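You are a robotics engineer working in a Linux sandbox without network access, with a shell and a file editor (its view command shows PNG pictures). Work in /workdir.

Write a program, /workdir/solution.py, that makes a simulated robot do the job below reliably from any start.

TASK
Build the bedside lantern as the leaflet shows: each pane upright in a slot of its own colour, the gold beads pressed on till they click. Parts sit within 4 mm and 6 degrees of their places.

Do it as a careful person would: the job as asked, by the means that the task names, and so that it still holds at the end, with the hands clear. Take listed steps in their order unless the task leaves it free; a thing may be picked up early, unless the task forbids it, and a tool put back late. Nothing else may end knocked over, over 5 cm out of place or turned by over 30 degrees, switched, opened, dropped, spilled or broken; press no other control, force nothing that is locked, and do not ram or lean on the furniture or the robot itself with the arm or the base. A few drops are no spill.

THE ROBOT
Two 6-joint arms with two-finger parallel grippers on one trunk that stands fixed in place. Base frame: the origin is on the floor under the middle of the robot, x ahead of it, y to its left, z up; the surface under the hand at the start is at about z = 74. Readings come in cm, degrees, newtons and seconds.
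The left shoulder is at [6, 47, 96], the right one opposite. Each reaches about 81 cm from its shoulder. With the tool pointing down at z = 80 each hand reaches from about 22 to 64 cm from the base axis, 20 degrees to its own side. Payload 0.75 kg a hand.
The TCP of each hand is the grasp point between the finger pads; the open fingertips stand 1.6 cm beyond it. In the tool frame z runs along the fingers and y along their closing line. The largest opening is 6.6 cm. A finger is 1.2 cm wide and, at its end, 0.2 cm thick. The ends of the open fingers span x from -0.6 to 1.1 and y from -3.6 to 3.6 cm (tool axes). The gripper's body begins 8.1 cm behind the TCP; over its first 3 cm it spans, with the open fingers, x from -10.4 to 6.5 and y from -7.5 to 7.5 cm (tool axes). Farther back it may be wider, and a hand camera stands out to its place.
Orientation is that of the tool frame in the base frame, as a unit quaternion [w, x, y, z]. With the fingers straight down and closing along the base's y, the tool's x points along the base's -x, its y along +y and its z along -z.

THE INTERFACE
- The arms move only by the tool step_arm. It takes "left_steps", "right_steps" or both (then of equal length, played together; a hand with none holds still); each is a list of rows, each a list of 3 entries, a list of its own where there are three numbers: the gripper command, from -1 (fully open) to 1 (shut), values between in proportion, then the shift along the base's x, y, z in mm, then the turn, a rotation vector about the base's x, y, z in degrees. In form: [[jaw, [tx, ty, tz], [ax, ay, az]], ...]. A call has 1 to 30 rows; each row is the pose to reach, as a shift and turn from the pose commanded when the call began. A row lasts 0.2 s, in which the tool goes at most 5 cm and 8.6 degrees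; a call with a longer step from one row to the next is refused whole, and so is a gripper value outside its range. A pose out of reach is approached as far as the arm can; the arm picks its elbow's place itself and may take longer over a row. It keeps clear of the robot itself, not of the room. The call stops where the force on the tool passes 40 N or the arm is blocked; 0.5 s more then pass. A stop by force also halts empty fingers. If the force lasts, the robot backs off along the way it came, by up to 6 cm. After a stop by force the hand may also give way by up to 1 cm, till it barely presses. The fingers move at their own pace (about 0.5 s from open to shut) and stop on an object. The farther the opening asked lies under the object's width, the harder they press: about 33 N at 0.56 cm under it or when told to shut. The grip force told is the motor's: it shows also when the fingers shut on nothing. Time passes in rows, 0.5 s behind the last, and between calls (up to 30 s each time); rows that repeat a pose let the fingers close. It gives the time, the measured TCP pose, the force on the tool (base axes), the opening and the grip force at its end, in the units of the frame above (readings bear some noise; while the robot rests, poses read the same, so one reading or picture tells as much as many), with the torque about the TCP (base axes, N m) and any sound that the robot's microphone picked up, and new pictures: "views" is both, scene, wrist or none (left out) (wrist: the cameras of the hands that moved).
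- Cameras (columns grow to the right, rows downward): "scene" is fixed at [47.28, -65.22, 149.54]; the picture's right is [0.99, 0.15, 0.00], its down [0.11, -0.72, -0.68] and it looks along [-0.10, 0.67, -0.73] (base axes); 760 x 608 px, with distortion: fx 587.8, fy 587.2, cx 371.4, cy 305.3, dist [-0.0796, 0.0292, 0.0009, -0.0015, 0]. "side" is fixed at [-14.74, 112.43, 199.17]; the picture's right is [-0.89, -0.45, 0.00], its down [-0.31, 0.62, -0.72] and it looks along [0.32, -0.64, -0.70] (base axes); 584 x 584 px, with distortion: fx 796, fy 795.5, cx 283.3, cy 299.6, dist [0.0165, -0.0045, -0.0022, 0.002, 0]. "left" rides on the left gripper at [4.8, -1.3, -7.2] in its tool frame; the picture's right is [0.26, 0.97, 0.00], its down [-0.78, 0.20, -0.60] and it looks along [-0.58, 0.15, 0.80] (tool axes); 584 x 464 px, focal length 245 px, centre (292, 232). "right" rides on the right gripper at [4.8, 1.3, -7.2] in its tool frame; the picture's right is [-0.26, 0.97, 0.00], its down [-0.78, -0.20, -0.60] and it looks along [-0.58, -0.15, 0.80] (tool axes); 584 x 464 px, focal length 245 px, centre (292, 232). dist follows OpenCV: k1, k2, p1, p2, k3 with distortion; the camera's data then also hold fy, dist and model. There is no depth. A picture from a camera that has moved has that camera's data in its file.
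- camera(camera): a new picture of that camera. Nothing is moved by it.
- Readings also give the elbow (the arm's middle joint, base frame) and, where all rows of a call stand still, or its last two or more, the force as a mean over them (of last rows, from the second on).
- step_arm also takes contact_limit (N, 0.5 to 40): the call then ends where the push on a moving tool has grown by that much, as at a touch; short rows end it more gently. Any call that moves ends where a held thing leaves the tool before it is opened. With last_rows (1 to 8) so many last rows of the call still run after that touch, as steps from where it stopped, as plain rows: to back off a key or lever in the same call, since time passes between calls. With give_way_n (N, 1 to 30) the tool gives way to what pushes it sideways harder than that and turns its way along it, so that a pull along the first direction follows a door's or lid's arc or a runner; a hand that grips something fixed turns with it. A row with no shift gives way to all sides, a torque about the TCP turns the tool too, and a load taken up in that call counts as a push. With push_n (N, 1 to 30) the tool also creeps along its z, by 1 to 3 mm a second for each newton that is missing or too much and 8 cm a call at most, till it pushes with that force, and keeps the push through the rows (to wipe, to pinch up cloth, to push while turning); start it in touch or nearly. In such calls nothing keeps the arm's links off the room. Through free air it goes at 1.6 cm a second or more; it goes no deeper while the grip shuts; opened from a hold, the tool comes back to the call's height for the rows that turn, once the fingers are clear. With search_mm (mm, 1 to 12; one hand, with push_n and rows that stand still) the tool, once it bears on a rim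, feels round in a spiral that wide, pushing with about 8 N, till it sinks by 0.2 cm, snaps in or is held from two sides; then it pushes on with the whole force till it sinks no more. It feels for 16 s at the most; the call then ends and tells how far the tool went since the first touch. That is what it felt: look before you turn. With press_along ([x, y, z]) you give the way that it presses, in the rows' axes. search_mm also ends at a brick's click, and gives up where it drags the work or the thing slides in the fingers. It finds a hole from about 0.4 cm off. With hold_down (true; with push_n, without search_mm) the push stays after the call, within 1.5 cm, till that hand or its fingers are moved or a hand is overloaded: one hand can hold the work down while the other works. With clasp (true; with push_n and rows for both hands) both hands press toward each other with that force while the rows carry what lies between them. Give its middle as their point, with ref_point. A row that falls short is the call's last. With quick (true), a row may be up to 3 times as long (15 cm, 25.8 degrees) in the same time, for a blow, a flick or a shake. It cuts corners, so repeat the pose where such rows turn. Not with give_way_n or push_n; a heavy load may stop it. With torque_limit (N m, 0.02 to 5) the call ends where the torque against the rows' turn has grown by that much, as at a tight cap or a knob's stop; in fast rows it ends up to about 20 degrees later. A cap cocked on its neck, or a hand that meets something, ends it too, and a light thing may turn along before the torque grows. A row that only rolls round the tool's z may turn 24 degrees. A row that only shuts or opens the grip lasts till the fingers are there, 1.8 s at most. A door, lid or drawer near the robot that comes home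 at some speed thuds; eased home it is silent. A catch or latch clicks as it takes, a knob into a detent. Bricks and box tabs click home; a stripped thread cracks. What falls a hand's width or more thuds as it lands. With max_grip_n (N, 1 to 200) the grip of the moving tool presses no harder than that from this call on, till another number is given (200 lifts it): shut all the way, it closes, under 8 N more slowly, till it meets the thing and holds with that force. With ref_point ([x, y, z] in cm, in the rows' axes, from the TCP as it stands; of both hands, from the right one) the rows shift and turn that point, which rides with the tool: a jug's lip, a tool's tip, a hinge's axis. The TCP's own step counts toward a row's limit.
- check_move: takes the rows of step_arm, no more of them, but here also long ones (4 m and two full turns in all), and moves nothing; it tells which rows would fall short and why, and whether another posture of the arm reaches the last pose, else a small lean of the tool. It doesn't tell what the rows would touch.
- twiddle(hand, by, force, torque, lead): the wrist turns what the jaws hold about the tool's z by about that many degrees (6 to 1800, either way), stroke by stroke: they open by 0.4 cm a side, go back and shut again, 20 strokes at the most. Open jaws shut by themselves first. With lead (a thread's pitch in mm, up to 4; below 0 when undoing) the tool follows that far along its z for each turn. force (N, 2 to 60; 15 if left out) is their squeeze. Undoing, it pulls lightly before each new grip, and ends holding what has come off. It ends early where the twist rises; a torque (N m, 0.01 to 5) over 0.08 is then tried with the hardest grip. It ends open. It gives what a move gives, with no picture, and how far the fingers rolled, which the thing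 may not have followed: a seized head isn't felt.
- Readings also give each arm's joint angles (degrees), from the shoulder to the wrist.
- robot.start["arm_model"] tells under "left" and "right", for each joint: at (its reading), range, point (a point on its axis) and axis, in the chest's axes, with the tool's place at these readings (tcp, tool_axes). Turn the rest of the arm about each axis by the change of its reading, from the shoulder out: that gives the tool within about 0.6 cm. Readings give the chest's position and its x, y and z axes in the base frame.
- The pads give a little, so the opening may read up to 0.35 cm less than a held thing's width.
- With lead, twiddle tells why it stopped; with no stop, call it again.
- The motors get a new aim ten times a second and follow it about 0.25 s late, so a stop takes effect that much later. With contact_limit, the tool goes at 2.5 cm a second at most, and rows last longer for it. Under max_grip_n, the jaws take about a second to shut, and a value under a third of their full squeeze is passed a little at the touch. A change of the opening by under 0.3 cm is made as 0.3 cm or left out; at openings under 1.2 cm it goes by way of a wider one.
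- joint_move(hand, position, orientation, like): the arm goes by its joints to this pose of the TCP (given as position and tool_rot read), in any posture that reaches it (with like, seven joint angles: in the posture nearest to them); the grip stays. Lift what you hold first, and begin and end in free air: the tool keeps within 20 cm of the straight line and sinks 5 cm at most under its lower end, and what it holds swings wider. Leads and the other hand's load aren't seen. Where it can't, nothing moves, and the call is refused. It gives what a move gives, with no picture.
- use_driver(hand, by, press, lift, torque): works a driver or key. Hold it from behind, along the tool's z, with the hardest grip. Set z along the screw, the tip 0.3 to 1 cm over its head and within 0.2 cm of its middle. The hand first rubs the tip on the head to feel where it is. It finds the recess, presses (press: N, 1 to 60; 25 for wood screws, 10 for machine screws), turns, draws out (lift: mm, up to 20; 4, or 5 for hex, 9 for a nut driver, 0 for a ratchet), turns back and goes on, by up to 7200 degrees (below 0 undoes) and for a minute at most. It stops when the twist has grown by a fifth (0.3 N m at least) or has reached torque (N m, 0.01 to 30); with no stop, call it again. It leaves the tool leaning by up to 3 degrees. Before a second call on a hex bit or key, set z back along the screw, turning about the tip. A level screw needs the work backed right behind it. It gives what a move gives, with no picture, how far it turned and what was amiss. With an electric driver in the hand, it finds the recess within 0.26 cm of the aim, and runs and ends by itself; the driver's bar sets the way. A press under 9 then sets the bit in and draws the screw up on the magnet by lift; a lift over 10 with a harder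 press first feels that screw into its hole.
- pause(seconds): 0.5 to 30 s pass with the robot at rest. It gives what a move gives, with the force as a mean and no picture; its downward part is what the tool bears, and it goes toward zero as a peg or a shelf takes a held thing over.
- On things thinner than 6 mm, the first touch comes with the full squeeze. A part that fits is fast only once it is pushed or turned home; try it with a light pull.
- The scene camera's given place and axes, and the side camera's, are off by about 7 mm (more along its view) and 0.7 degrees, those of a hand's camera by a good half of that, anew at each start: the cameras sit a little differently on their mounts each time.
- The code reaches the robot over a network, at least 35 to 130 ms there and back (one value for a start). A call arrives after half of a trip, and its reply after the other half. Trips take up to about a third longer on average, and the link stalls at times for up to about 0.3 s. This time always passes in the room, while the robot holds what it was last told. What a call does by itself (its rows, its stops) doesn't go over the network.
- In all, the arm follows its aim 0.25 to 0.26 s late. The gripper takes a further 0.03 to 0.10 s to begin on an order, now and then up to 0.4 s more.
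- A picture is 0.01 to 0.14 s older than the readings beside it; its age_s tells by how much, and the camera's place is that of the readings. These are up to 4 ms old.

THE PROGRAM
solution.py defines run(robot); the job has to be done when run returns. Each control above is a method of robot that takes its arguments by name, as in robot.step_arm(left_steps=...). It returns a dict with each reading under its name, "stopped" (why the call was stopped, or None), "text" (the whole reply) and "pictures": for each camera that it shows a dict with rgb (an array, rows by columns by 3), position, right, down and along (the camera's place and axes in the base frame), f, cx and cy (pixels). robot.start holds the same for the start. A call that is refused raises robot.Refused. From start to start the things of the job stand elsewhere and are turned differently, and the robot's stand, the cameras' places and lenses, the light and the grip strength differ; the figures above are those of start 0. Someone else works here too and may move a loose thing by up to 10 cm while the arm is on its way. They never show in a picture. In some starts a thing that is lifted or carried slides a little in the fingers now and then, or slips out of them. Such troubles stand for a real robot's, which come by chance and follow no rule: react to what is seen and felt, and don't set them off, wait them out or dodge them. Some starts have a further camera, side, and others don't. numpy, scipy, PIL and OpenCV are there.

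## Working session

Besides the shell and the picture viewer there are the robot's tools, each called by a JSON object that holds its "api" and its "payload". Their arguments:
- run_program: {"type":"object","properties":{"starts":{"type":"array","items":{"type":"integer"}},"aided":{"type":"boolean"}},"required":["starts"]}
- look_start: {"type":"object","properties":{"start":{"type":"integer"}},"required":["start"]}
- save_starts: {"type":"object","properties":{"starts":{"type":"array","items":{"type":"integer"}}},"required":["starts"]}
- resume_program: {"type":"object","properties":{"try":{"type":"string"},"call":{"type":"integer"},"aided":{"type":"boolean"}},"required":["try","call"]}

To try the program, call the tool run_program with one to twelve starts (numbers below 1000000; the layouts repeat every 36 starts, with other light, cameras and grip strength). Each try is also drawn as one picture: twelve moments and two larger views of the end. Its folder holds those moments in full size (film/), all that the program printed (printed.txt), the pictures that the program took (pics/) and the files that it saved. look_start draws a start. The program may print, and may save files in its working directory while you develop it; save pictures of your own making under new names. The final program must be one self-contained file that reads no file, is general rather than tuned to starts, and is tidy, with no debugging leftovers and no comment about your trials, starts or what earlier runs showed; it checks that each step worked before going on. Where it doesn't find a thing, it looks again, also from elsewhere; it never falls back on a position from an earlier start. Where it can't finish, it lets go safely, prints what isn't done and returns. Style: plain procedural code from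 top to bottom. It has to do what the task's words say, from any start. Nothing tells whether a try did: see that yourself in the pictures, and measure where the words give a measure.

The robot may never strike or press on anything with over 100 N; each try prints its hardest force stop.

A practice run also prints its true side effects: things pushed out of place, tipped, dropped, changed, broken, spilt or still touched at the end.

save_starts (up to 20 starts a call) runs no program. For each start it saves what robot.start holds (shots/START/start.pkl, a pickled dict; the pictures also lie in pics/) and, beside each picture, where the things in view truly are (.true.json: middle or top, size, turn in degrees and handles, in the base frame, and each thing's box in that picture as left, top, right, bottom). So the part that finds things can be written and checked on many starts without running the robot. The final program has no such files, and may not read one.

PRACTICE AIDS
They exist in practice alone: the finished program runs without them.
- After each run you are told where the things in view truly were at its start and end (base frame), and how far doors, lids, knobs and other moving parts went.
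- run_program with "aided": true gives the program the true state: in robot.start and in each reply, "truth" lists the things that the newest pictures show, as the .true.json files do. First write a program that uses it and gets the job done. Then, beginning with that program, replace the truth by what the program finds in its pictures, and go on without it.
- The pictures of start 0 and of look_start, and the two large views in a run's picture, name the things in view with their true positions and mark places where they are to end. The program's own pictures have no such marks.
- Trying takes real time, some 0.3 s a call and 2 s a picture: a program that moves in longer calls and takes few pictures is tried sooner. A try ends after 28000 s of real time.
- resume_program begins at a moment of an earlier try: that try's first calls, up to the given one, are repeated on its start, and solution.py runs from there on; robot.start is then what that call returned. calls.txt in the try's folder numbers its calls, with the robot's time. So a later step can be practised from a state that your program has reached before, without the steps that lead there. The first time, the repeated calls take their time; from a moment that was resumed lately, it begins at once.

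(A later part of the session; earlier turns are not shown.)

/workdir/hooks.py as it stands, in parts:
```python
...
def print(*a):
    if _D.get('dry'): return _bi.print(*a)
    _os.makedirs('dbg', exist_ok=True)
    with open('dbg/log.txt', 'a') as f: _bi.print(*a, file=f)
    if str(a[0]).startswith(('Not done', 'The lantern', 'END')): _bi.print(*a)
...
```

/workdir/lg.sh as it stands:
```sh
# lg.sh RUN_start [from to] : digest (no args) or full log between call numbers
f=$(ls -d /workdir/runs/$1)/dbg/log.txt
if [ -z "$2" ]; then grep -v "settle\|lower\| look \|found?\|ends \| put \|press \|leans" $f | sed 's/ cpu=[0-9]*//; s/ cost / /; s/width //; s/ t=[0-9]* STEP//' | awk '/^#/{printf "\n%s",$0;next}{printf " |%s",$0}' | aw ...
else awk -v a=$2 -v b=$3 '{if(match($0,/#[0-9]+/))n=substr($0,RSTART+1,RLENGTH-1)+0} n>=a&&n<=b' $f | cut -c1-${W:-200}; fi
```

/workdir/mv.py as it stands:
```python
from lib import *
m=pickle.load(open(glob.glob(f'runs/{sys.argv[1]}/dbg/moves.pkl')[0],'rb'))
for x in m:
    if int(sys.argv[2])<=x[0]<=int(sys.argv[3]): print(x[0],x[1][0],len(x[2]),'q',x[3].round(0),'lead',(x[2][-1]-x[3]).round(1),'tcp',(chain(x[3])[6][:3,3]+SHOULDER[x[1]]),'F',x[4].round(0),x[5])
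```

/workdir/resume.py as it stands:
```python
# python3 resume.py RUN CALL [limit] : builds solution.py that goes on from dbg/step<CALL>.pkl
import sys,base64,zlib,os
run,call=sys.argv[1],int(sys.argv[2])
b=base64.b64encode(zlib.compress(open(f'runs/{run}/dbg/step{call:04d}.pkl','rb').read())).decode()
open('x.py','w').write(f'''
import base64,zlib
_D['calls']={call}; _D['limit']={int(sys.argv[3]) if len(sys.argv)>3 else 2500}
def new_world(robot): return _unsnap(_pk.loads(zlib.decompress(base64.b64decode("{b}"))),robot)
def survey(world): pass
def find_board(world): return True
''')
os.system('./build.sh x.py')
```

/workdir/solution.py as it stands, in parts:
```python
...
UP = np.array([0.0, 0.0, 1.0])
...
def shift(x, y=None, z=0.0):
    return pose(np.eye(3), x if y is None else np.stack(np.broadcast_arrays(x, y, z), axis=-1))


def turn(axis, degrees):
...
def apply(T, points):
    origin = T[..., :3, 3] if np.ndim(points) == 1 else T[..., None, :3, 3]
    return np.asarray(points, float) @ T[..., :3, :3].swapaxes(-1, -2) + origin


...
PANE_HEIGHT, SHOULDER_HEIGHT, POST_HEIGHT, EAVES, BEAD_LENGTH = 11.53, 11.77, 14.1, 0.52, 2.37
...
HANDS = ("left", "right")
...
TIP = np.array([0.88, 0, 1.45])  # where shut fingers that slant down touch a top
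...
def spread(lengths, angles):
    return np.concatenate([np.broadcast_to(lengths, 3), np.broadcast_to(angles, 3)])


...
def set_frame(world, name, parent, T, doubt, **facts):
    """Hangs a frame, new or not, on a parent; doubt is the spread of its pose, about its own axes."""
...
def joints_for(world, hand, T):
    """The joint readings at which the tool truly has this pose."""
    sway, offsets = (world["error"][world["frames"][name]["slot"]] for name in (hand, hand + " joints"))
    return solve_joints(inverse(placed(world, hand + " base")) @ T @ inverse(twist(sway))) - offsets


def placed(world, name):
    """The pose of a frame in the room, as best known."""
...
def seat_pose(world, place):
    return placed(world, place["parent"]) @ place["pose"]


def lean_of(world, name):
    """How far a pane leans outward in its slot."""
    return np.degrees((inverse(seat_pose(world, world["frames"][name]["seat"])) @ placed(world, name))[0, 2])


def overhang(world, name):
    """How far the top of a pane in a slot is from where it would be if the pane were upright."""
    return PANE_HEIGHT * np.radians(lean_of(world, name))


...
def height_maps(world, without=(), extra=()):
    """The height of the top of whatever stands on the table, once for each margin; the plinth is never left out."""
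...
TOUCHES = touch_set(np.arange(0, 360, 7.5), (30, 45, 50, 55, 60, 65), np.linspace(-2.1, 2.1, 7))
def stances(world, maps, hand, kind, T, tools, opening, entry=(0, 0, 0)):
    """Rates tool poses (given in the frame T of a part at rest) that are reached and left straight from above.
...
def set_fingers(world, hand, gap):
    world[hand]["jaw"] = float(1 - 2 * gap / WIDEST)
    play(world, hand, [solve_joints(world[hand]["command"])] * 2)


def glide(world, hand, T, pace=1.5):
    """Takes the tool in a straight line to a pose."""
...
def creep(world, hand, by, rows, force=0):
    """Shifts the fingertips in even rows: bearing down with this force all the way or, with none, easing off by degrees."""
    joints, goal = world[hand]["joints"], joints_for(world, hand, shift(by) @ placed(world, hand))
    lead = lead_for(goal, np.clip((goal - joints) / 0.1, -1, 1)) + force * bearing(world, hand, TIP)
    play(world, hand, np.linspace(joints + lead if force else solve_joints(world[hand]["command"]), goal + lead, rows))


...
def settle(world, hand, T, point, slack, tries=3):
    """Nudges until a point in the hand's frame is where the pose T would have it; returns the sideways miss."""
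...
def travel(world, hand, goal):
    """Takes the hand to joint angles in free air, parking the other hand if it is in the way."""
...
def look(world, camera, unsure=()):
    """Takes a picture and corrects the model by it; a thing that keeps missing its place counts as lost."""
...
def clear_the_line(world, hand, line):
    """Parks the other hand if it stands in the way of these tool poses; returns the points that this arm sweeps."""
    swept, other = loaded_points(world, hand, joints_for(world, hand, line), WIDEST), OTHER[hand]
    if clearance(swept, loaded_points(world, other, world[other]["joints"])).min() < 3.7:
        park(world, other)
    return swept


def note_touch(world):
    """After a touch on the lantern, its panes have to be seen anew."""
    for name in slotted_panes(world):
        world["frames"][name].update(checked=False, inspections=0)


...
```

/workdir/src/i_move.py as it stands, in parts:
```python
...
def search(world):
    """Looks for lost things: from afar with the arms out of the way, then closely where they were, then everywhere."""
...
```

```bash
cd /workdir && cat hooks.py; cat build.sh; sed -n 175,215p src/g_look.py; cat runs/050_start57/printed.txt | head -60 | cut -c1-160
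```

```text
# ---- development hooks (never in the final file)
import pickle as _pk, time as _tm, os as _os
_D = {'w': None, 'log': [], 'n': 0, 'calls': 0, 't0': _tm.process_time(), 'time': 0, 'truth': None}
np.set_printoptions(linewidth=250, suppress=True, precision=2)
import builtins as _bi
def print(*a):
    if _D.get('dry'): return _bi.print(*a)
    _os.makedirs('dbg', exist_ok=True)
    with open('dbg/log.txt', 'a') as f: _bi.print(*a, file=f)
    if str(a[0]).startswith(('Not done', 'The lantern', 'END')): _bi.print(*a)
_ALL = [RING] + SLOTS + SOCKETS + [TOP] + PINS + STANDS['post'] + STANDS['pane']
def _pname(p):
    for k, q in enumerate(_ALL):
        if q is p: return (['ring'] + ['slot%d' % i for i in range(6)] + ['socket%d' % i for i in range(6)] + ['top'] + ['pin%d' % i for i in range(6)] + ['stand%d' % (i % 6) for i in range(12)])[k]
    return None if p is None else 'spare%s' % p['pose'][:3, 3].round(0)
def _snap(w):
    fr = {k: dict(f, seat=next((i for i, q in enumerate(_ALL) if q is f.get('seat')), f.get('seat'))) for k, f in w['frames'].items()}
    return {**{k: v for k, v in w.items() if k not in ('robot', 'frames')}, 'frames': fr, 'order': []}
def _unsnap(s, robot=None):
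    for f in s['frames'].values():
        for k, v in dict(fast=True, seat=None, sightings=0, misses=0, evidence=0, inspections=0, mendings=0, clicked=False, shunned=0, searches=0, finder=None, tipped=0, checked=False).items(): f.setdefault(k, v)
        if isinstance(f.get('seat'), int): f['seat'] = _ALL[f['seat']]
    s['robot'] = robot; s['order'] = []; s.setdefault('dragged', np.eye(4)); s.setdefault('refuted', []); s.setdefault('begun', False)
    for h in HANDS:
        s[h].setdefault('clicked', False)
        if 'goal' in s[h]: s[h]['goal'] = (next((q for q in _ALL if q['parent'] == s[h]['goal'][0]['parent'] and np.allclose(q['pose'], s[h]['goal'][0]['pose'])), s[h]['goal'][0]), s[h]['goal'][1])
    return s
class _Stop(Exception): pass
if 'run' in globals():
    _run = run
    def run(robot):
        try: _run(robot)
        except _Stop: print('END by dev stop')
class _Spy:
    def __init__(s, r): s.r = r; s.start = r.start; s.Refused = r.Refused
    def __getattr__(s, k):
        def f(**a):
            if _D['calls'] > _D.get('limit', 2500): _pk.dump(_D['log'], open('dbg/moves.pkl', 'wb')); raise _Stop()
            _D['calls'] += 1; o = getattr(s.r, k)(**a); _D['time'] = o.get('time_s', _D['time'])
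            if o.get('truth'): _D['truth'] = o['truth']; _D['seen'] = o['truth'] + [t for t in _D.get('seen', []) if all(np.linalg.norm(np.subtract(t['centre'], u['centre'])) > 1.5 for u in o['truth'])]
            if k == 'camera': _D['pic'] = {x: y for x, y in o['pictures'][a['camera']].items() if x != 'rgb'}
            extra = [l for l in o['text'].split('\n') if l and not l.startswith(('left', 'right', 'chest', 'time_s')) and 'stops so far' not in l] if k != 'camera' else []
            if extra: print('   #%d %s: %s' % (_D['calls'], k, ' | '.join(extra)[:400]))
            return o
        return f
def DEBUG(tag, *a):
    w = _D['w']; c = '#%d' % _D['calls']
    if tag == '': pass
    elif tag == 'world':
        _D['w'] = a[0]; a[0]['robot'] = _Spy(a[0]['robot']); _os.makedirs('dbg', exist_ok=True)
    elif tag == 'play':
        _D['log'].append((_D['calls'], a[0], np.array(a[1]), w[a[0]]['joints'].copy(), w[a[0]]['force'], w[a[0]]['gap'], _D.get('ctx')))
    elif tag == 'look':
        if not _D.get('dry'): _pk.dump((_snap(w), _D['pic'], a[0]['camera'], list(a[1])), open('dbg/look%04d.pkl' % _D['calls'], 'wb'))
        _D['before'] = {k: placed(w, k) for k in things(w)}; _D['cam'] = placed(w, a[0]['camera'])
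    elif tag == 'looked':
        f = a[1]; held = [w[h]['holds'] for h in HANDS if w[h]['holds']]; o = ''
        for k in held:
            h = w['frames'][k]['parent']
            o += ' %s %.2f/%d d%s sd %.2f' % (k, *f.get(k, (0, 0)), (inverse(placed(w, 'plinth')) @ placed(w, k))[:3, 3] - (inverse(_D['before']['plinth']) @ _D['before'][k])[:3, 3], doubt_between(w, k, 'plinth', placed(w, k)[:3, 3]))
        print('  %s look %s n%d mean %.2f%s%s' % (c, a[0]['camera'][:5], len(f), np.mean([x[0] for x in f.values()] or 0), o, ''.join(' LOW %s %.2f/%d' % (k, *x) for k, x in f.items() if x[0] < .38 and x[1] >= 12)))
    elif tag == 'step':
        print('%s t=%.0f cpu=%.0f STEP %s %s' % (c, _D['time'], _tm.process_time() - _D['t0'], a[0], _pname(a[1])))
        if not _D.get('dry') and not missing(w, 'plinth'):
            o = ''
            for sl in SLOTS:
                k = occupant(w, sl); c0 = apply(seat_pose(w, sl), (0, 0, 5.8))
                tt = [t['tilt'] for t in _D.get('seen', []) if 'pane' in t['name'] and np.linalg.norm(c0 - t['centre']) < 2.5]
                o += '     . ' if k is None else ' %4.1f/%s' % (np.degrees((inverse(seat_pose(w, sl)) @ placed(w, k))[0, 2]), tt[0] if tt else '?')
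            if o.strip(' .'): print('   leans t=%4.0f' % _D['time'], o)
        if not _D.get('dry'): _pk.dump(_snap(w), open('dbg/step%04d.pkl' % _D['calls'], 'wb')); _pk.dump(_D['log'], open('dbg/moves.pkl', 'wb'))
    elif tag == 'plan':
        g = a[3]
        if isinstance(g, dict): print(' plan %s cost %.2f %s width %.2f tilt %.0f -> %s' % (a[0], a[1], a[2], g['width'], np.degrees(np.arctan2(-g['tools'][0][2, 0], -g['tools'][0][2, 2])), _pname(a[4])))
        else: print(' no plan')
    elif tag == 'end': _pk.dump(_D['log'], open('dbg/moves.pkl', 'wb')); _pk.dump(_snap(w), open('dbg/end.pkl', 'wb')); print('END t=%.0f cpu=%.0f calls=%d' % (_D['time'], _tm.process_time() - _D['t0'], _D['calls']))
    elif tag == 'tipped': print('  %s TIPPED' % c, *a)
    elif tag in ('stroke', 'lean'): print(' ' + tag, *a)
    elif tag == 'inspect': print(' inspect', *a)
    elif tag == 'rescue': print(' rescue %s later %.1f now %.1f way %.1f' % a)
    elif tag == 'drag': print(' drag', np.array(a[0]), *a[1:])
    elif tag == 'settle': print('    settle', a[1])
    elif tag == 'lower': print('   %s lower %.2f stalls %s F %s' % (c, a[1], a[2], w[a[0]]['force']))
    elif tag == 'press': print('   %s press %.0f at %s F %s' % (c, a[1], a[2], w[a[0]]['force']))
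    elif tag == 'put': print(' put', a[0], untwist(twist(w['error'][w['frames'][a[0]]['slot']])), 'plinth', untwist(inverse(placed(w, 'board')) @ placed(w, 'plinth')))
    elif tag == 'ends': print('    ends', a[0], a[1][:5], np.array(a[2]).ravel(), '%.1f' % a[3])
    else: print('    found?', tag, a[0][:5], '%.2f %.2f/%d' % a[1:4], a[4])
def doubt_between(world, name, other, point):
    """Largest spread of a point that rides with one frame, as seen from another."""
    J = np.c_[np.eye(3), np.radians(np.cross(point, np.eye(3)))] @ (motion(world, name) - motion(world, other))
    return np.sqrt(np.linalg.eigvalsh(J[:2] @ world["cov"] @ J[:2].T)[-1])


#!/bin/sh
# dev build: ./build.sh [extra files]; final build: ./build.sh final
cd /workdir
if [ "$1" = final ]; then cat src/*.py | grep -v '^ *DEBUG(' > solution.py; else cat src/*.py hooks.py "$@" > solution.py; fi
    return edge_scores(view, s, pixels, s["normal"], 1.5).max(), len(telling)


def weigh_leans(world, view, name):
    """Tests whether a pane in a slot is upright or has tipped to either side. If the picture shows clearly that the
    model has it wrong, corrects the model and returns the new fits."""
    before, leans = remember(world), (-TIPPED, 0, TIPPED)
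    scores, counts = np.transpose([lean_score(world, view, name, lean) for lean in leans])
    restore(world, before)
    best = scores.argmax()
    if counts[best] < 20 or counts.min() < 14 or scores[best] < max(0.35, 2.2 * np.median(scores)):
        return {}
    world["frames"][name]["checked"] = True
    if abs(leans[best] - lean_of(world, name)) < 0.65 * TIPPED:
        return {}
    DEBUG("tipped", name, view["camera"], counts, scores)
    lean_score(world, view, name, leans[best])
    return absorb(world, view, [name])


def weigh_ends(world, view, name):
    """Tests for the hole in the end of a bead that faces the camera. If the model has the bead the wrong way round by
    all the evidence so far, turns it and returns its new fit."""
    frame, before, doubt = world["frames"][name], remember(world), spread(0.12, (6, 6, 0))
    facing = unit(middle_of(world, name) - relative(world, view["camera"], name)[:3, 3])[2]
    if abs(facing) < 0.45:
        return None
    T = relative(world, name, frame["parent"])
    turned = T @ end_for_end(world, name)
    set_frame(world, name, frame["parent"], T if facing > 0 else turned, doubt)
    absorb(world, view, [name])
    s = samples(world, view, [name], 2.0, 300)
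    restore(world, before)
    if s is None or np.sum(s["part"] == 1) < 10 or np.sum(s["part"] == 0) < 10:
        return None
    offsets, likely = edge_candidates(view, s, 3)
    match = 1 - 0.2 / (0.2 + np.sum(likely * np.exp(-0.5 * (offsets / 0.8) ** 2), axis=1))
    outline, rim = match[s["part"] == 0], match[s["part"] == 1]
    vote = np.clip(rim.mean() - 0.15, -0.15, 0.3) * min(len(rim), 30) * (facing - 0.3 * np.sign(facing))
    evidence = min(frame["evidence"], 2 * SURE) + vote * (outline.mean() > 0.35)
    DEBUG("ends", name, view["camera"], (facing, rim.mean(), len(rim), outline.mean()), evidence)
stance pane 3 right 0.5 [-0.81  0.11 -0.57]
plain 0:0.3>-0.8 0:0.4>0.7 0:0.4>0.2 0:-0.3>5.4 0:0.4>0.2 0:0.5>0.3
centre -4:-4.2>-4.2! 5:5.2>5.4! -3:-0.1>0.6 5:5.3>5.4! -2:-0.3>5.4 2:1.8>5.4!
stance pane 4 right 1.4 [-0.69  0.53 -0.5 ]
plain 0:0.3>-0.3 0:0.0>-1.4 0:-0.0>-0.2 0:0.7>4.8 0:-1.4>-1.4!
centre -2:-0.4>4.8 5:4.6>4.8! 3:2.6>4.7! -2:0.3>-1.3 -3:-5.1>-5.1!
```

```bash
cd /workdir && cat > tp3.py <<'EOF'
import glob,re,collections
import numpy as np
R=[]
for f in sorted(glob.glob('runs/05[1-9]*/dbg/log.txt')+glob.glob('runs/06*/dbg/log.txt')):
    ev=[]
    for l in open(f):
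        m=re.match(r' stroke pane (\d).* (\S+)$',l)
        if m: ev.append(['R',m[1],float(m[2]),[]])
        m=re.match(r' lean pane (\d) (\S+) \[(.*)\]',l)
        if m: [e for e in ev if e[0]=='R'][-1][3].append((float(m[2]),*map(float,m[3].split())))
        if l.startswith(' plan'): ev.append(['P'])
        m=re.search(r'TIPPED pane (\d)',l)
        if m: ev.append(['T',m[1]])
    for i,e in enumerate(ev):
        if e[0]=='R' and len(e[3])>=4:
            s=np.sign(e[2]); L=[x[0]*s for x in e[3][3:]]
            if abs(L[-1])>1.7: res='FAIL%+d'%L[-1]
            else:
                res='stable';n=0
                for g in ev[i+1:]:
                    if g[0]=='R' and g[1]==e[1]: res='retip%d %s'%(n,'same' if g[2]*s>0 else 'other'); break
                    n+=g[0] in 'PR'
                    if n>2: break
            R.append((min(L[:-1] or [9]),f[5:17],np.round(L,1),res))
for r in sorted(R,key=lambda r:r[0]): print('%.2f'%r[0],r[1],r[2],r[3])
EOF
python3 tp3.py | awk '{printf "%s %s %s;  ", $1,$(NF-1),$NF} NR%5==0{print ""}'
```

```text
-4.06 -4.4] FAIL-4;  -3.90 -4.2] FAIL-4;  -0.74 1.3] stable;  -0.61 retip1 same;  -0.47 -0.5] stable;  
-0.46 retip1 same;  -0.40 retip1 other;  -0.40 retip1 same;  -0.38 retip1 same;  -0.32 retip1 same;  
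-0.32 -0.4] stable;  -0.31 -0.3] stable;  -0.29 retip1 same;  -0.29 retip1 same;  -0.28 retip1 same;  
-0.28 -0.5] stable;  -0.28 -0.3] stable;  -0.27 -0.3] stable;  -0.27 retip1 same;  -0.26 retip1 same;  
-0.26 retip2 same;  -0.25 -0.3] stable;  -0.21 retip1 same;  -0.20 retip1 same;  -0.17 -4.1] FAIL-4;  
-0.16 retip1 same;  -0.16 -0.7] stable;  -0.14 4.2] FAIL+4;  -0.14 retip1 same;  -0.11 -0.5] stable;  
-0.11 -0.2] stable;  -0.11 -0.3] stable;  -0.10 -0.7] stable;  -0.09 -0.6] stable;  -0.08 retip1 same;  
-0.06 -0.2] stable;  -0.06 0.1] stable;  -0.05 retip1 same;  -0.05 retip1 same;  -0.04 -0.3] stable;  
-0.04 retip1 same;  -0.03 retip1 same;  -0.00 0.] stable;  -0.00 0.] stable;  0.01 retip1 same;  
0.03 -0.3] stable;  0.04 retip1 same;  0.04 retip1 same;  0.04 -0.4] stable;  0.06 retip1 same;  
0.06 retip1 same;  0.06 ] stable;  0.06 retip1 same;  0.06 retip1 same;  0.07 -0.5] stable;  
0.07 retip1 same;  0.07 retip1 same;  0.09 ] stable;  0.09 retip1 same;  0.09 retip1 same;  
0.09 -0.5] stable;  0.09 retip1 same;  0.11 -0.2] stable;  0.13 0.2] stable;  0.13 5.1] FAIL+5;  
0.14 retip1 same;  0.15 retip1 same;  0.15 4.1] FAIL+4;  0.16 retip1 same;  0.17 -0.3] stable;  
0.18 -0.6] stable;  0.18 -3.9] FAIL-3;  0.18 retip1 same;  0.19 0.2] stable;  0.19 retip1 same;  
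0.22 0.2] stable;  0.22 retip1 same;  0.22 -4.4] FAIL-4;  0.22 retip1 other;  0.25 0.3] stable;  
0.25 -0.2] stable;  0.26 3.9] FAIL+3;  0.26 -4.9] FAIL-4;  0.26 retip1 same;  0.26 0.3] stable;  
0.28 retip1 same;  0.28 -0.2] stable;  0.29 -0.5] stable;  0.29 -0.3] stable;  0.30 retip1 same;  
0.30 -0.2] stable;  0.30 retip1 same;  0.30 retip1 same;  0.31 0.1] stable;  0.32 -0.3] stable;  
0.32 retip1 same;  0.33 retip1 same;  0.33 0.2] stable;  0.34 -0.5] stable;  0.35 retip1 same;  
0.35 4.4] FAIL+4;  0.36 retip1 same;  0.36 0.3] stable;  0.37 -0.7] stable;  0.37 -0.3] stable;  
0.38 -0.5] stable;  0.39 4.7] FAIL+4;  0.39 retip1 same;  0.39 -0.7] stable;  0.43 ] stable;  
0.44 retip1 same;  0.44 retip1 same;  0.44 retip1 same;  0.45 retip1 same;  0.46 4.8] FAIL+4;  
0.46 retip1 same;  0.48 -0.4] stable;  0.48 0.2] stable;  0.49 retip1 same;  0.50 3.9] FAIL+3;  
0.92 retip1 other;  9.00 [0.2] stable;  
```

```bash
cd /workdir && grep -n "def overhang" -A4 src/*.py; grep -n "def lean_of" -A4 src/*.py; cat > ex_ov.py <<'EOF'

def stroke(world, name, targets):
    frame, maps, (tools, costs) = world["frames"][name], height_maps(world, [name]), TOUCHES
    upright = seat_pose(world, frame["seat"])
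    rated = np.array([[stances(world, maps, hand, frame["kind"], upright, T, 0) for T in (tools, shift(.9, 0) @ tools)] for hand in HANDS])
    costs = costs + rated[:, :, 0].mean(1)
    arm, k = np.unravel_index(costs.argmin(), costs.shape)
    hand, rise = HANDS[arm], max(rated[arm, :, 1, k].max(), 5.0)
    def tool(height): return seat_pose(world, frame["seat"]) @ shift(overhang(world, name), 0, height) @ tools[k]
    def see_lean(expected):
        set_frame(world, name, "plinth", frame["seat"]["pose"] @ turn("y", expected), spread(0.06, (0.5, 1.5, 0.5)))
        note_touch(world); look(world, hand)
    clear_the_line(world, hand, tool(np.linspace(0, rise, 4)))
    if world[hand]['jaw']<1: set_fingers(world, hand, 0)
    travel(world, hand, joints_for(world, hand, tool(rise)))
    for height in (0.6,):
        glide(world, hand, tool(height)); see_lean(lean_of(world, name))
    settle(world, hand, tool(0.6), TIP, 0.1)
    glide(world, hand, tool(-0.2), 0.3)
    see_lean(lean_of(world, name)); out=[lean_of(world,name)]
    s=-1 if out[0]<-3 else 1
    for target in ([5.0] if abs(out[0])<3 else [])+[s*t for t in targets]:
        for _ in range(3):
            if abs(lean_of(world, name)-target) > 0.5 and (apply(placed(world, hand), TIP) - apply(tool(0), TIP))[2] > -0.35:
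                creep(world, hand, np.radians(target-lean_of(world,name))*PANE_HEIGHT * upright[:3, 0], 10, 4)
                see_lean(target)
        out.append(lean_of(world,name))
    z=(apply(placed(world, hand), TIP) - apply(tool(0), TIP))[2]
    creep(world, hand, 0.5 * UP, 90)
    see_lean(0 if abs(lean_of(world,name))<2.7 else lean_of(world,name)); out.append(lean_of(world,name))
    glide(world, hand, tool(rise)); note_touch(world)
    return out,z
VARS=[[-1.3],[-1.3],[-1.8,0],[-1.8,0],[0],[0]]
def build(world):
    look(world,'scene'); last=None; res={}
    for k in range(36):
        name,other=[('pane 4','pane 3'),('pane 3','pane 4')][k%2]; v=VARS[k%len(VARS)]
        out,z=stroke(world,name,v)
        if last: res.setdefault(str(last[0]),[]).append('%s:%s%s=>%.0f'%(other[-1],'/'.join('%.1f'%x for x in last[1][1:]),'!'*int(last[2]<-.35),lean_of(world,other)))
        last=(v,out,z)
    for v in res: _bi.print(v,*res[v])
EOF
python3 resume.py 054_start85 182 && ./build.sh x.py ex_ov.py && python3 -c "import ast;ast.parse(open('solution.py').read())"
```

```text
src/f_model.py:134:def overhang(world, name):
src/f_model.py-135-    """How far the top of a pane in a slot is from where it would be if the pane were upright."""
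src/f_model.py-136-    return PANE_HEIGHT * np.radians(lean_of(world, name))
src/f_model.py-137-
src/f_model.py-138-
src/f_model.py:129:def lean_of(world, name):
src/f_model.py-130-    """How far a pane leans outward in its slot."""
src/f_model.py-131-    return np.degrees((inverse(seat_pose(world, world["frames"][name]["seat"])) @ placed(world, name))[0, 2])
src/f_model.py-132-
src/f_model.py-133-
```

{"api": "resume_program", "payload": {"try": "054_start85", "call": 182}}

```text
start 85: the program ran to its end; ended at 1700 s after 540 calls; force stops 0; side effects: none; picture: runs/055_start85/film.png
truly, at the start (base frame, cm): lantern plinth middle [51.5, 8.0, 76.5], turned -90.0 degrees; electric candle middle [59.5, -6.5, 78.0], turned -90.0 degrees; lantern post middle [38.5, -7.0, 81.7], turned -90.0 degrees; lantern post middle [38.5, -11.4, 81.7], turned -90.0 degrees; lantern post middle [38.5, -15.8, 81.7], turned -90.0 degrees; lantern post middle [38.5, -20.2, 81.7], turned -90.0 degrees; lantern post middle [38.5, -24.6, 81.7], turned -90.0 degrees; lantern post middle [38.5, -29.0, 81.7], turned -90.0 degrees; green pane middle [41.8, 44.0, 80.4], turned -90.0 degrees; blue pane middle [41.8, 35.0, 80.4], turned -90.0 degrees; orange pane middle [41.8, 26.0, 80.4], turned -90.0 degrees; green pane middle [56.8, 35.0, 80.4], turned -90.0 degrees; blue pane middle [56.8, 26.0, 80.4], turned -90.0 degrees; orange pane middle [56.8, 44.0, 80.4], turned -90.0 degrees; lantern roof middle [55.4, -30.0, 77.4], turned 42.0 degrees; gold bead middle [29.7, -3.3, 74.8], turned -146.0 degrees
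truly, at the end (base frame, cm): lantern plinth middle [51.5, 8.0, 76.5], turned -90.0 degrees; electric candle middle [51.5, 7.9, 80.0], turned -60.0 degrees; lantern post middle [38.5, -7.0, 81.7], turned -90.0 degrees; lantern post middle [38.5, -11.4, 81.7], turned -90.0 degrees; lantern post middle [38.5, -15.8, 81.7], turned -90.0 degrees; lantern post middle [38.5, -20.2, 81.7], turned -90.0 degrees; lantern post middle [38.5, -24.6, 81.7], turned -90.0 degrees; lantern post middle [38.5, -29.0, 81.7], turned -90.0 degrees; green pane middle [41.5, 44.0, 80.4], turned -90.0 degrees; blue pane middle [41.5, 35.0, 80.4], turned -90.0 degrees; orange pane middle [41.5, 26.0, 80.4], turned -90.0 degrees; green pane middle [55.2, 1.8, 82.4], turned -150.0 degrees; blue pane middle [58.2, 8.0, 82.4], turned -90.0 degrees; orange pane middle [56.5, 44.0, 80.4], turned -90.0 degrees; lantern roof middle [55.4, -30.0, 77.4], turned 42.0 degrees; gold bead middle [29.7, -3.3, 74.8], turned -146.0 degrees
[-1.3] 4:-0.3/-0.3!=>5 3:-5.0/-5.0/-5.1!=>-5 4:0.1/-0.3!=>0 3:-3.9/-3.9/-5.1!=>-5 4:0.9/0.9/-5.0!=>-5 3:-3.7/-3.7/-5.0!=>-5 4:0.9/0.9/-4.6!=>-4 3:-1.6/-1.6/-5.0!=>-5 4:-2.9/-4.9!=>-4 3:1.8/1.8/-5.1!=>-5 4:-2.5/-2.5/-4.7!=>-5 3:4.0/4.5!=>5
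[-1.8, 0] 4:-0.4/-0.4/4.2!=>5 3:-4.8/-4.8/-4.9!=>-5 4:-1.6/-1.6/-1.6/-4.0!=>-5 3:-5.0/-5.0/-5.1!=>-5 4:1.1/1.1/-3.3!=>-3 3:-4.9/-4.9/-5.3!=>-5 4:1.7/-0.2/2.2=>3 3:-5.8/-5.8/-5.1!=>-5 4:-5.5/-5.5/-5.1!=>-5 3:-1.2/-1.2/2.1!=>3 4:1.5/-0.2/-3.1!=>-3 3:3.7/3.7/4.1!=>5
[0] 4:0.2/-0.3=>4 3:-0.1/0.0=>-0 4:-0.3/-0.0=>0 3:-0.2/-0.1=>-0 4:-0.3/-0.0=>0 3:-0.3/-0.2=>0 4:-0.8/-4.9!=>-5 3:-0.1/-0.1=>0 4:0.1/0.1=>0 3:5.6/5.6/4.6!=>5 4:4.8/4.8/4.6!=>5
Not done: orange pane, green pane, blue pane, orange pane, green pane, post, post, post, post, post, post, roof, bead, bead, bead, bead, bead, bead.
END t=1700 cpu=28 calls=722
```

```bash
cd /workdir
export OMP_NUM_THREADS=1 OPENBLAS_NUM_THREADS=1; grep -h "^ stroke" runs/05[1-4]*/dbg/log.txt | awk '{print int($4)}' | sort -n | uniq -c | tr '\n' ' '; echo; W=170 sh lg.sh 054_start80 695 728; python3 mv.py 054_start80 700 728 | cut -c1-170;  python3 mv.py 054_start80 778 828 | cut -c1-170
```

```text
    117 0       5 1 
  #698 look right n4 mean 0.60
  #699 look left  n5 mean 0.57 LOW post 5 0.29/20
 put bead 2 [ 0.02 -0.02 -0.    0.07  0.1  -0.01] plinth [-2.63 -0.42  0.02  0.13  0.13 81.94]
#699 t=1032 cpu=55 STEP bead pin0
   leans t=1032   0.0/?  0.2/?  0.2/?  0.2/?  0.0/? -0.0/?
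  #700 look scene n14 mean 0.53 LOW pane 2 0.26/22
 plan bead 0 cost 1.53 left width 1.75 tilt -75 -> pin2
    ends bead 0 left  [-0.48  0.   28.    0.46] 3.7
  #704 look left  n7 mean 0.47 LOW plinth 0.35/19
    settle [-0.12  0.01 -0.15]
    ends bead 0 left  [-0.57  0.   33.    0.5 ] 4.2
    found? bead 4 left  0.54 0.47/90 [29.78 31.86 75.37]
  #706 look left  n5 mean 0.51
    settle [-0.23 -0.04 -0.1 ]
    settle [0.02 0.05 0.01]
    ends bead 0 left  [-0.62  0.   36.    0.46] 4.4
  #709 look left  n5 mean 0.47
    settle [-0.02  0.01 -0.5 ]
    settle [-0.12  0.03 -0.47]
   #711 step_arm: stopped in row 3 (left hand): the force on the tool passed its limit at 43 N (the readings are from after the stop); the commanded pose is now the measu
Trouble: stopped in row 3 (left hand): the force on the tool passed its limit at 43 N (the readings are from after the stop); the commanded pose is now the measured one.
#712 t=1048 cpu=56 STEP bead pin0
   leans t=1048   0.0/?  0.2/?  0.2/?  0.2/?  0.0/? -0.0/?
  #713 look scene n16 mean 0.59 LOW pane 2 0.28/22
 inspect bead 4 left
    ends bead 4 left  [ 0.68  0.68 23.    0.66] 2.6
  #717 look left  n3 mean 0.56 LOW board 0.38/220
 plan bead 0 cost 3.03 left width 1.75 tilt -75 -> pin2
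    ends bead 0 left  [-0.47  0.   28.    0.46] 3.7
  #722 look left  n7 mean 0.58
    settle [-0.55  0.16 -0.44]
    ends bead 0 left  [-0.56  0.   33.    0.46] 4.1
  #724 look left  n5 mean 0.55
    settle [-0.55  0.21 -0.45]
    settle [-0.08  0.03 -0.07]
    ends bead 0 left  [-0.6  0.  35.   0.5] 4.3
  #727 look left  n5 mean 0.48
Trouble: the fingers met something beside the bead.
#728 t=1077 cpu=57 STEP bead pin0
   leans t=1077   0.0/?  0.2/?  0.2/?  0.2/?  0.0/? -0.0/?
701 l 2 q [-46.   2. 105.  13.  33. -16.] lead [-0.  -0.3 -0.9  0.5 -0.3 -0.5] tcp [ 41.52  13.93 102.03] F [-4.  4. -1.] 3.4
702 l 22 q [-26.  16. 121. -18.  47. 113.] lead [ 0.1  0.1 -0.2 -0.6 -0.1  0.5] tcp [34.23 28.64 81.65] F [ 1. -0.  2.] 3.4
703 l 3 q [-25.  18. 121. -19.  45. 115.] lead [-0.  -0.2  0.1 -0.1 -0.3 -0.3] tcp [34.31 28.51 80.63] F [ 1. -2.  2.] 3.4
705 l 4 q [-25.  21. 122. -20.  41. 117.] lead [-0.2 -0.1  0.  -0.4  0.   0.4] tcp [34.37 28.5  78.18] F [ 1. -0.  3.] 3.4
707 l 3 q [-26.  22. 122. -20.  41. 117.] lead [-0.1 -0.1  0.1 -0.5 -0.1  0.5] tcp [34.13 28.41 78.08] F [ 1. -1.  2.] 3.4
708 l 4 q [-26.  23. 122. -21.  39. 119.] lead [ 0.2  0.5  0.  -0.7 -0.8  0.4] tcp [34.15 28.39 76.97] F [-6.  5. 21.] 3.24
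710 l 3 q [-25.  24. 122. -22.  39. 119.] lead [-0.   1.4 -1.  -0.4 -1.   0.1] tcp [34.25 28.38 76.95] F [-17.  12.  32.] 3.12
711 l 3 q [-25.  24. 122. -22.  39. 119.] lead [-0.3  2.4 -1.3 -0.1 -1.3 -0.3] tcp [34.16 28.42 76.98] F [-3.  3. 10.] 3.24
712 l 4 q [-25.  18. 121. -20.  44. 117.] lead [ 0.  -1.1 -0.4  0.4  0.6 -0.7] tcp [34.8  28.18 80.51] F [-1.  1. -4.] 3.4
714 l 30 q [-29.  27.  96.  -4.  85. -53.] lead [-0.  -1.2  1.5 -0.3 -2.   0.1] tcp [35.71 28.66 86.09] F [-5.  3.  0.] 3.4
715 l 11 q [ -30.   34.   90.   -1.   92. -106.] lead [-0.4 -1.1  2.2  0.5 -2.2 -0.4] tcp [36.09 29.06 84.75] F [ 1. -1.  3.] 3.4
716 l 2 q [ -30.   34.   90.   -1.   92. -105.] lead [-0.4 -1.2  2.2  0.5 -2.2 -0.5] tcp [36.07 29.08 84.66] F [0. 1. 1.] 6.6
718 l 2 q [ -30.   34.   90.   -1.   92. -105.] lead [-0.4 -1.2  2.   0.5 -2.  -0.5] tcp [36.   29.12 84.56] F [ 2. -1.  1.] 3.4
719 l 30 q [-27.  14. 112. -12.  62.  68.] lead [ 0.5 -1.4  1.  -1.  -0.4  1. ] tcp [34.95 28.19 86.23] F [ 6. -3. -2.] 3.4
720 l 10 q [-26.  16. 121. -18.  46. 113.] lead [ 0.2  0.6  0.1 -0.5  0.4  0.7] tcp [34.64 28.36 82.  ] F [ 2. -0.  2.] 3.4
721 l 4 q [-26.  17. 121. -18.  45. 114.] lead [ 0.1  0.3  0.3 -0.3  0.3  0.4] tcp [34.73 28.36 80.92] F [ 1. -0.  3.] 3.4
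723 l 4 q [-26.  21. 122. -20.  41. 117.] lead [ 0.1  0.2  0.5 -0.3 -0.   0.2] tcp [34.68 28.23 78.49] F [0. 0. 2.] 3.4
725 l 3 q [-26.  22. 122. -20.  41. 117.] lead [-0.1  0.4  0.4 -0.2  0.1  0.2] tcp [34.22 28.42 78.13] F [ 2. -0.  3.] 3.4
726 l 4 q [-26.  22. 122. -21.  39. 118.] lead [-0.1  1.6  0.  -0.8 -0.6  0.9] tcp [34.54 28.32 77.53] F [-7.  8. 25.] 3.24
728 l 4 q [-26.  18. 121. -19.  43. 115.] lead [-0.  -1.  -0.1 -0.   0.3  0.1] tcp [35.3  28.03 80.66] F [ 0.  0. -4.] 3.4
779 l 2 q [ -76.   53.   67.   90.   97. -119.] lead [ 0.1 -2.1 -0.5  0.6  0.2  0.1] tcp [37.3   1.63 95.19] F [ 1. -4. -4.] 3.36
780 l 29 q [-34.  15. 121.   3.  44. -90.] lead [ 0.2 -0.3  0.3 -0.2 -0.5  0.2] tcp [34.75 28.49 81.71] F [ 1. -0.  2.] 3.36
781 l 3 q [-34.  17. 121.   3.  42. -90.] lead [ 0.3 -0.3  0.4 -0.3 -0.4  0.4] tcp [34.79 28.43 80.73] F [ 1. -1.  4.] 3.36
783 l 4 q [-34.  20. 122.   3.  38. -90.] lead [ 0.2 -0.1  0.2 -0.2 -0.4  0.7] tcp [34.78 28.52 78.26] F [ 1. -1.  2.] 3.36
785 l 3 q [-34.  21. 123.   3.  37. -89.] lead [ 0.2 -0.1  0.  -0.1 -0.1  0.1] tcp [34.56 28.65 78.  ] F [ 2. -1.  2.] 3.36
786 l 4 q [-34.  22. 123.   3.  35. -89.] lead [ 0.3  0.4  0.1 -0.3 -1.   0.7] tcp [34.6  28.6  76.88] F [-3.  2. 13.] 3.24
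788 l 3 q [-34.  22. 123.   3.  35. -89.] lead [ 0.3  1.3 -1.2 -0.3 -0.7  0.6] tcp [34.7  28.58 76.89] F [-17.  11.  29.] 3.08
789 l 3 q [-34.  23. 122.   3.  35. -89.] lead [ 0.3  2.  -1.3 -0.4 -0.9  0.7] tcp [34.72 28.57 76.88] F [-18.  11.  35.] 3.06
790 l 3 q [-34.  23. 122.   3.  36. -90.] lead [ 0.4  2.7 -1.5 -0.2 -1.2  0.8] tcp [34.63 28.59 76.88] F [-3.  2. 10.] 3.2
791 l 4 q [-34.  17. 121.   3.  41. -89.] lead [ 0.  -1.1 -0.3  0.   0.5 -0.2] tcp [35.26 28.22 80.48] F [-0.  1. -4.] 3.36
793 l 2 q [-34.  17. 121.   3.  41. -89.] lead [ 0.  -1.1 -0.3  0.   0.5 -0.2] tcp [35.26 28.22 80.48] F [-0.  1. -5.] 3.36
794 l 30 q [-26.  17. 119. -17.  49. 101.] lead [ 0.1 -1.7  1.3 -0.6 -2.4  0.6] tcp [34.96 28.24 82.11] F [-1.  1. -2.] 3.36
795 l 4 q [-25.  17. 119. -17.  49. 114.] lead [ 0.2 -1.8  1.7 -1.  -2.1  1. ] tcp [34.98 28.29 82.16] F [ 0.  0. -3.] 3.36
797 l 3 q [-25.  18. 121. -19.  45. 116.] lead [ 0.1 -0.1  0.1 -0.3 -0.   0. ] tcp [34.5  28.52 80.57] F [1. 0. 2.] 3.36
799 l 4 q [-25.  22. 122. -21.  41. 117.] lead [-0.  -0.5  0.3 -0.3 -0.5  0.2] tcp [34.25 28.35 77.97] F [-1.  1.  1.] 3.36
801 l 4 q [-25.  23. 122. -22.  40. 119.] lead [-0.1  0.8  0.2 -0.6 -1.2  0.3] tcp [34.34 28.31 77.12] F [-7.  6. 24.] 3.16
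803 l 4 q [-25.  19. 121. -19.  44. 116.] lead [-0.1 -1.3 -0.9 -0.1  0.2  0. ] tcp [34.54 28.37 80.16] F [-0.  0. -4.] 3.36
805 l 2 q [-25.  19. 121. -19.  44. 116.] lead [-0.1 -1.3 -0.9 -0.1  0.2  0. ] tcp [34.54 28.37 80.16] F [-1. -0. -5.] 3.36
806 l 7 q [-35.  15. 122.   3.  44.  90.] lead [-0.1 -1.3  0.   0.2  0.1 -0.2] tcp [34.45 28.   81.81] F [ 4. -2. -3.] 3.36
807 l 3 q [-35.  16. 122.   3.  42.  89.] lead [ 0.1 -0.  -0.1  0.  -0.2 -0.1] tcp [34.32 28.09 80.66] F [ 1. -0.  3.] 3.36
809 l 4 q [-35.  20. 122.   2.  37.  90.] lead [ 0.1 -0.1 -0.  -0.1 -0.1 -0.3] tcp [34.35 27.98 78.22] F [ 1. -1.  2.] 3.36
811 l 4 q [-35.  22. 123.   2.  35.  89.] lead [ 0.1  0.6  0.1  0.  -0.7  0.2] tcp [34.45 27.86 77.05] F [-6.  4. 26.] 3.16
813 l 4 q [-35.  17. 122.   3.  40.  89.] lead [ 0.2 -1.4 -0.7 -0.1  0.3  0. ] tcp [34.7  27.79 80.11] F [ 0.  0. -4.] 3.36
815 l 2 q [-35.  17. 122.   3.  40.  89.] lead [ 0.2 -1.4 -0.7 -0.1  0.2  0. ] tcp [34.71 27.79 80.12] F [-0.  0. -4.] 3.36
816 l 4 q [-35.  15. 122.   2.  43.  90.] lead [ 0.1 -1.4 -0.8  0.2  0.4 -0.2] tcp [34.53 28.04 81.69] F [-0.  1. -4.] 3.36
817 l 3 q [-34.  17. 122.   2.  41.  90.] lead [-0.1 -0.1 -0.1  0.2  0.1 -0.5] tcp [34.44 28.13 80.56] F [ 1. -2.  3.] 3.36
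819 l 4 q [-35.  20. 123.   3.  37.  89.] lead [ 0.2 -0.2 -0.2 -0.7  0.2  0.9] tcp [34.3  27.99 78.07] F [ 1. -1.  3.] 3.36
821 l 4 q [-35.  23. 123.   2.  35.  90.] lead [ 0.2  0.2 -0.4  0.  -0.6  0.1] tcp [34.25 27.95 76.73] F [-7.  4. 14.] 3.22
823 l 3 q [-35.  23. 122.   2.  35.  90.] lead [ 0.2  0.7 -0.9  0.2 -0.7 -0.1] tcp [34.3  27.93 76.73] F [-14.   8.  22.] 3.16
824 l 3 q [-35.  23. 122.   2.  35.  90.] lead [ 0.2  1.2 -0.8  0.3 -1.  -0.1] tcp [34.35 27.92 76.74] F [-15.   9.  27.] 3.12
825 l 3 q [-35.  23. 122.   2.  36.  90.] lead [ 0.3  1.5 -0.6  0.3 -1.4  0.3] tcp [34.38 27.9  76.74] F [-18.   9.  32.] 3.08
826 l 2 q [-34.  24. 122.   2.  35.  90.] lead [ 0.2  0.6 -0.5  0.2 -0.6  0. ] tcp [34.43 27.9  76.23] F [-7.  3. 22.] 1.52
827 l 6 q [-35.  16. 121.   2.  43.  89.] lead [ 0.3 -1.3 -0.8 -0.2  0.3  0.3] tcp [34.68 27.95 81.53] F [-1.  1. -4.] 1.52
```

```bash
cd /workdir && export OMP_NUM_THREADS=1 OPENBLAS_NUM_THREADS=1; python3 vl.py 054_start80 704 706 709 709n -s 1.3 | cut -c1-250
```

```text
704 left camera bead0:0.62/65 bead1:0.66/33 bead4:0.49/79 board:0.42/156 pane1:0.37/10 plinth:0.35/19 post5:0.37/7
706 left camera bead0:0.69/68 bead1:0.72/35 bead4:0.41/95 board:0.45/139 plinth:0.24/5
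709 left camera bead0:0.66/73 bead1:0.68/37 bead4:0.44/89 board:0.40/123 plinth:0.14/3
709 left camera bead0:0.66/73 bead1:0.68/37 bead4:0.44/89 board:0.40/123 plinth:0.14/3
```

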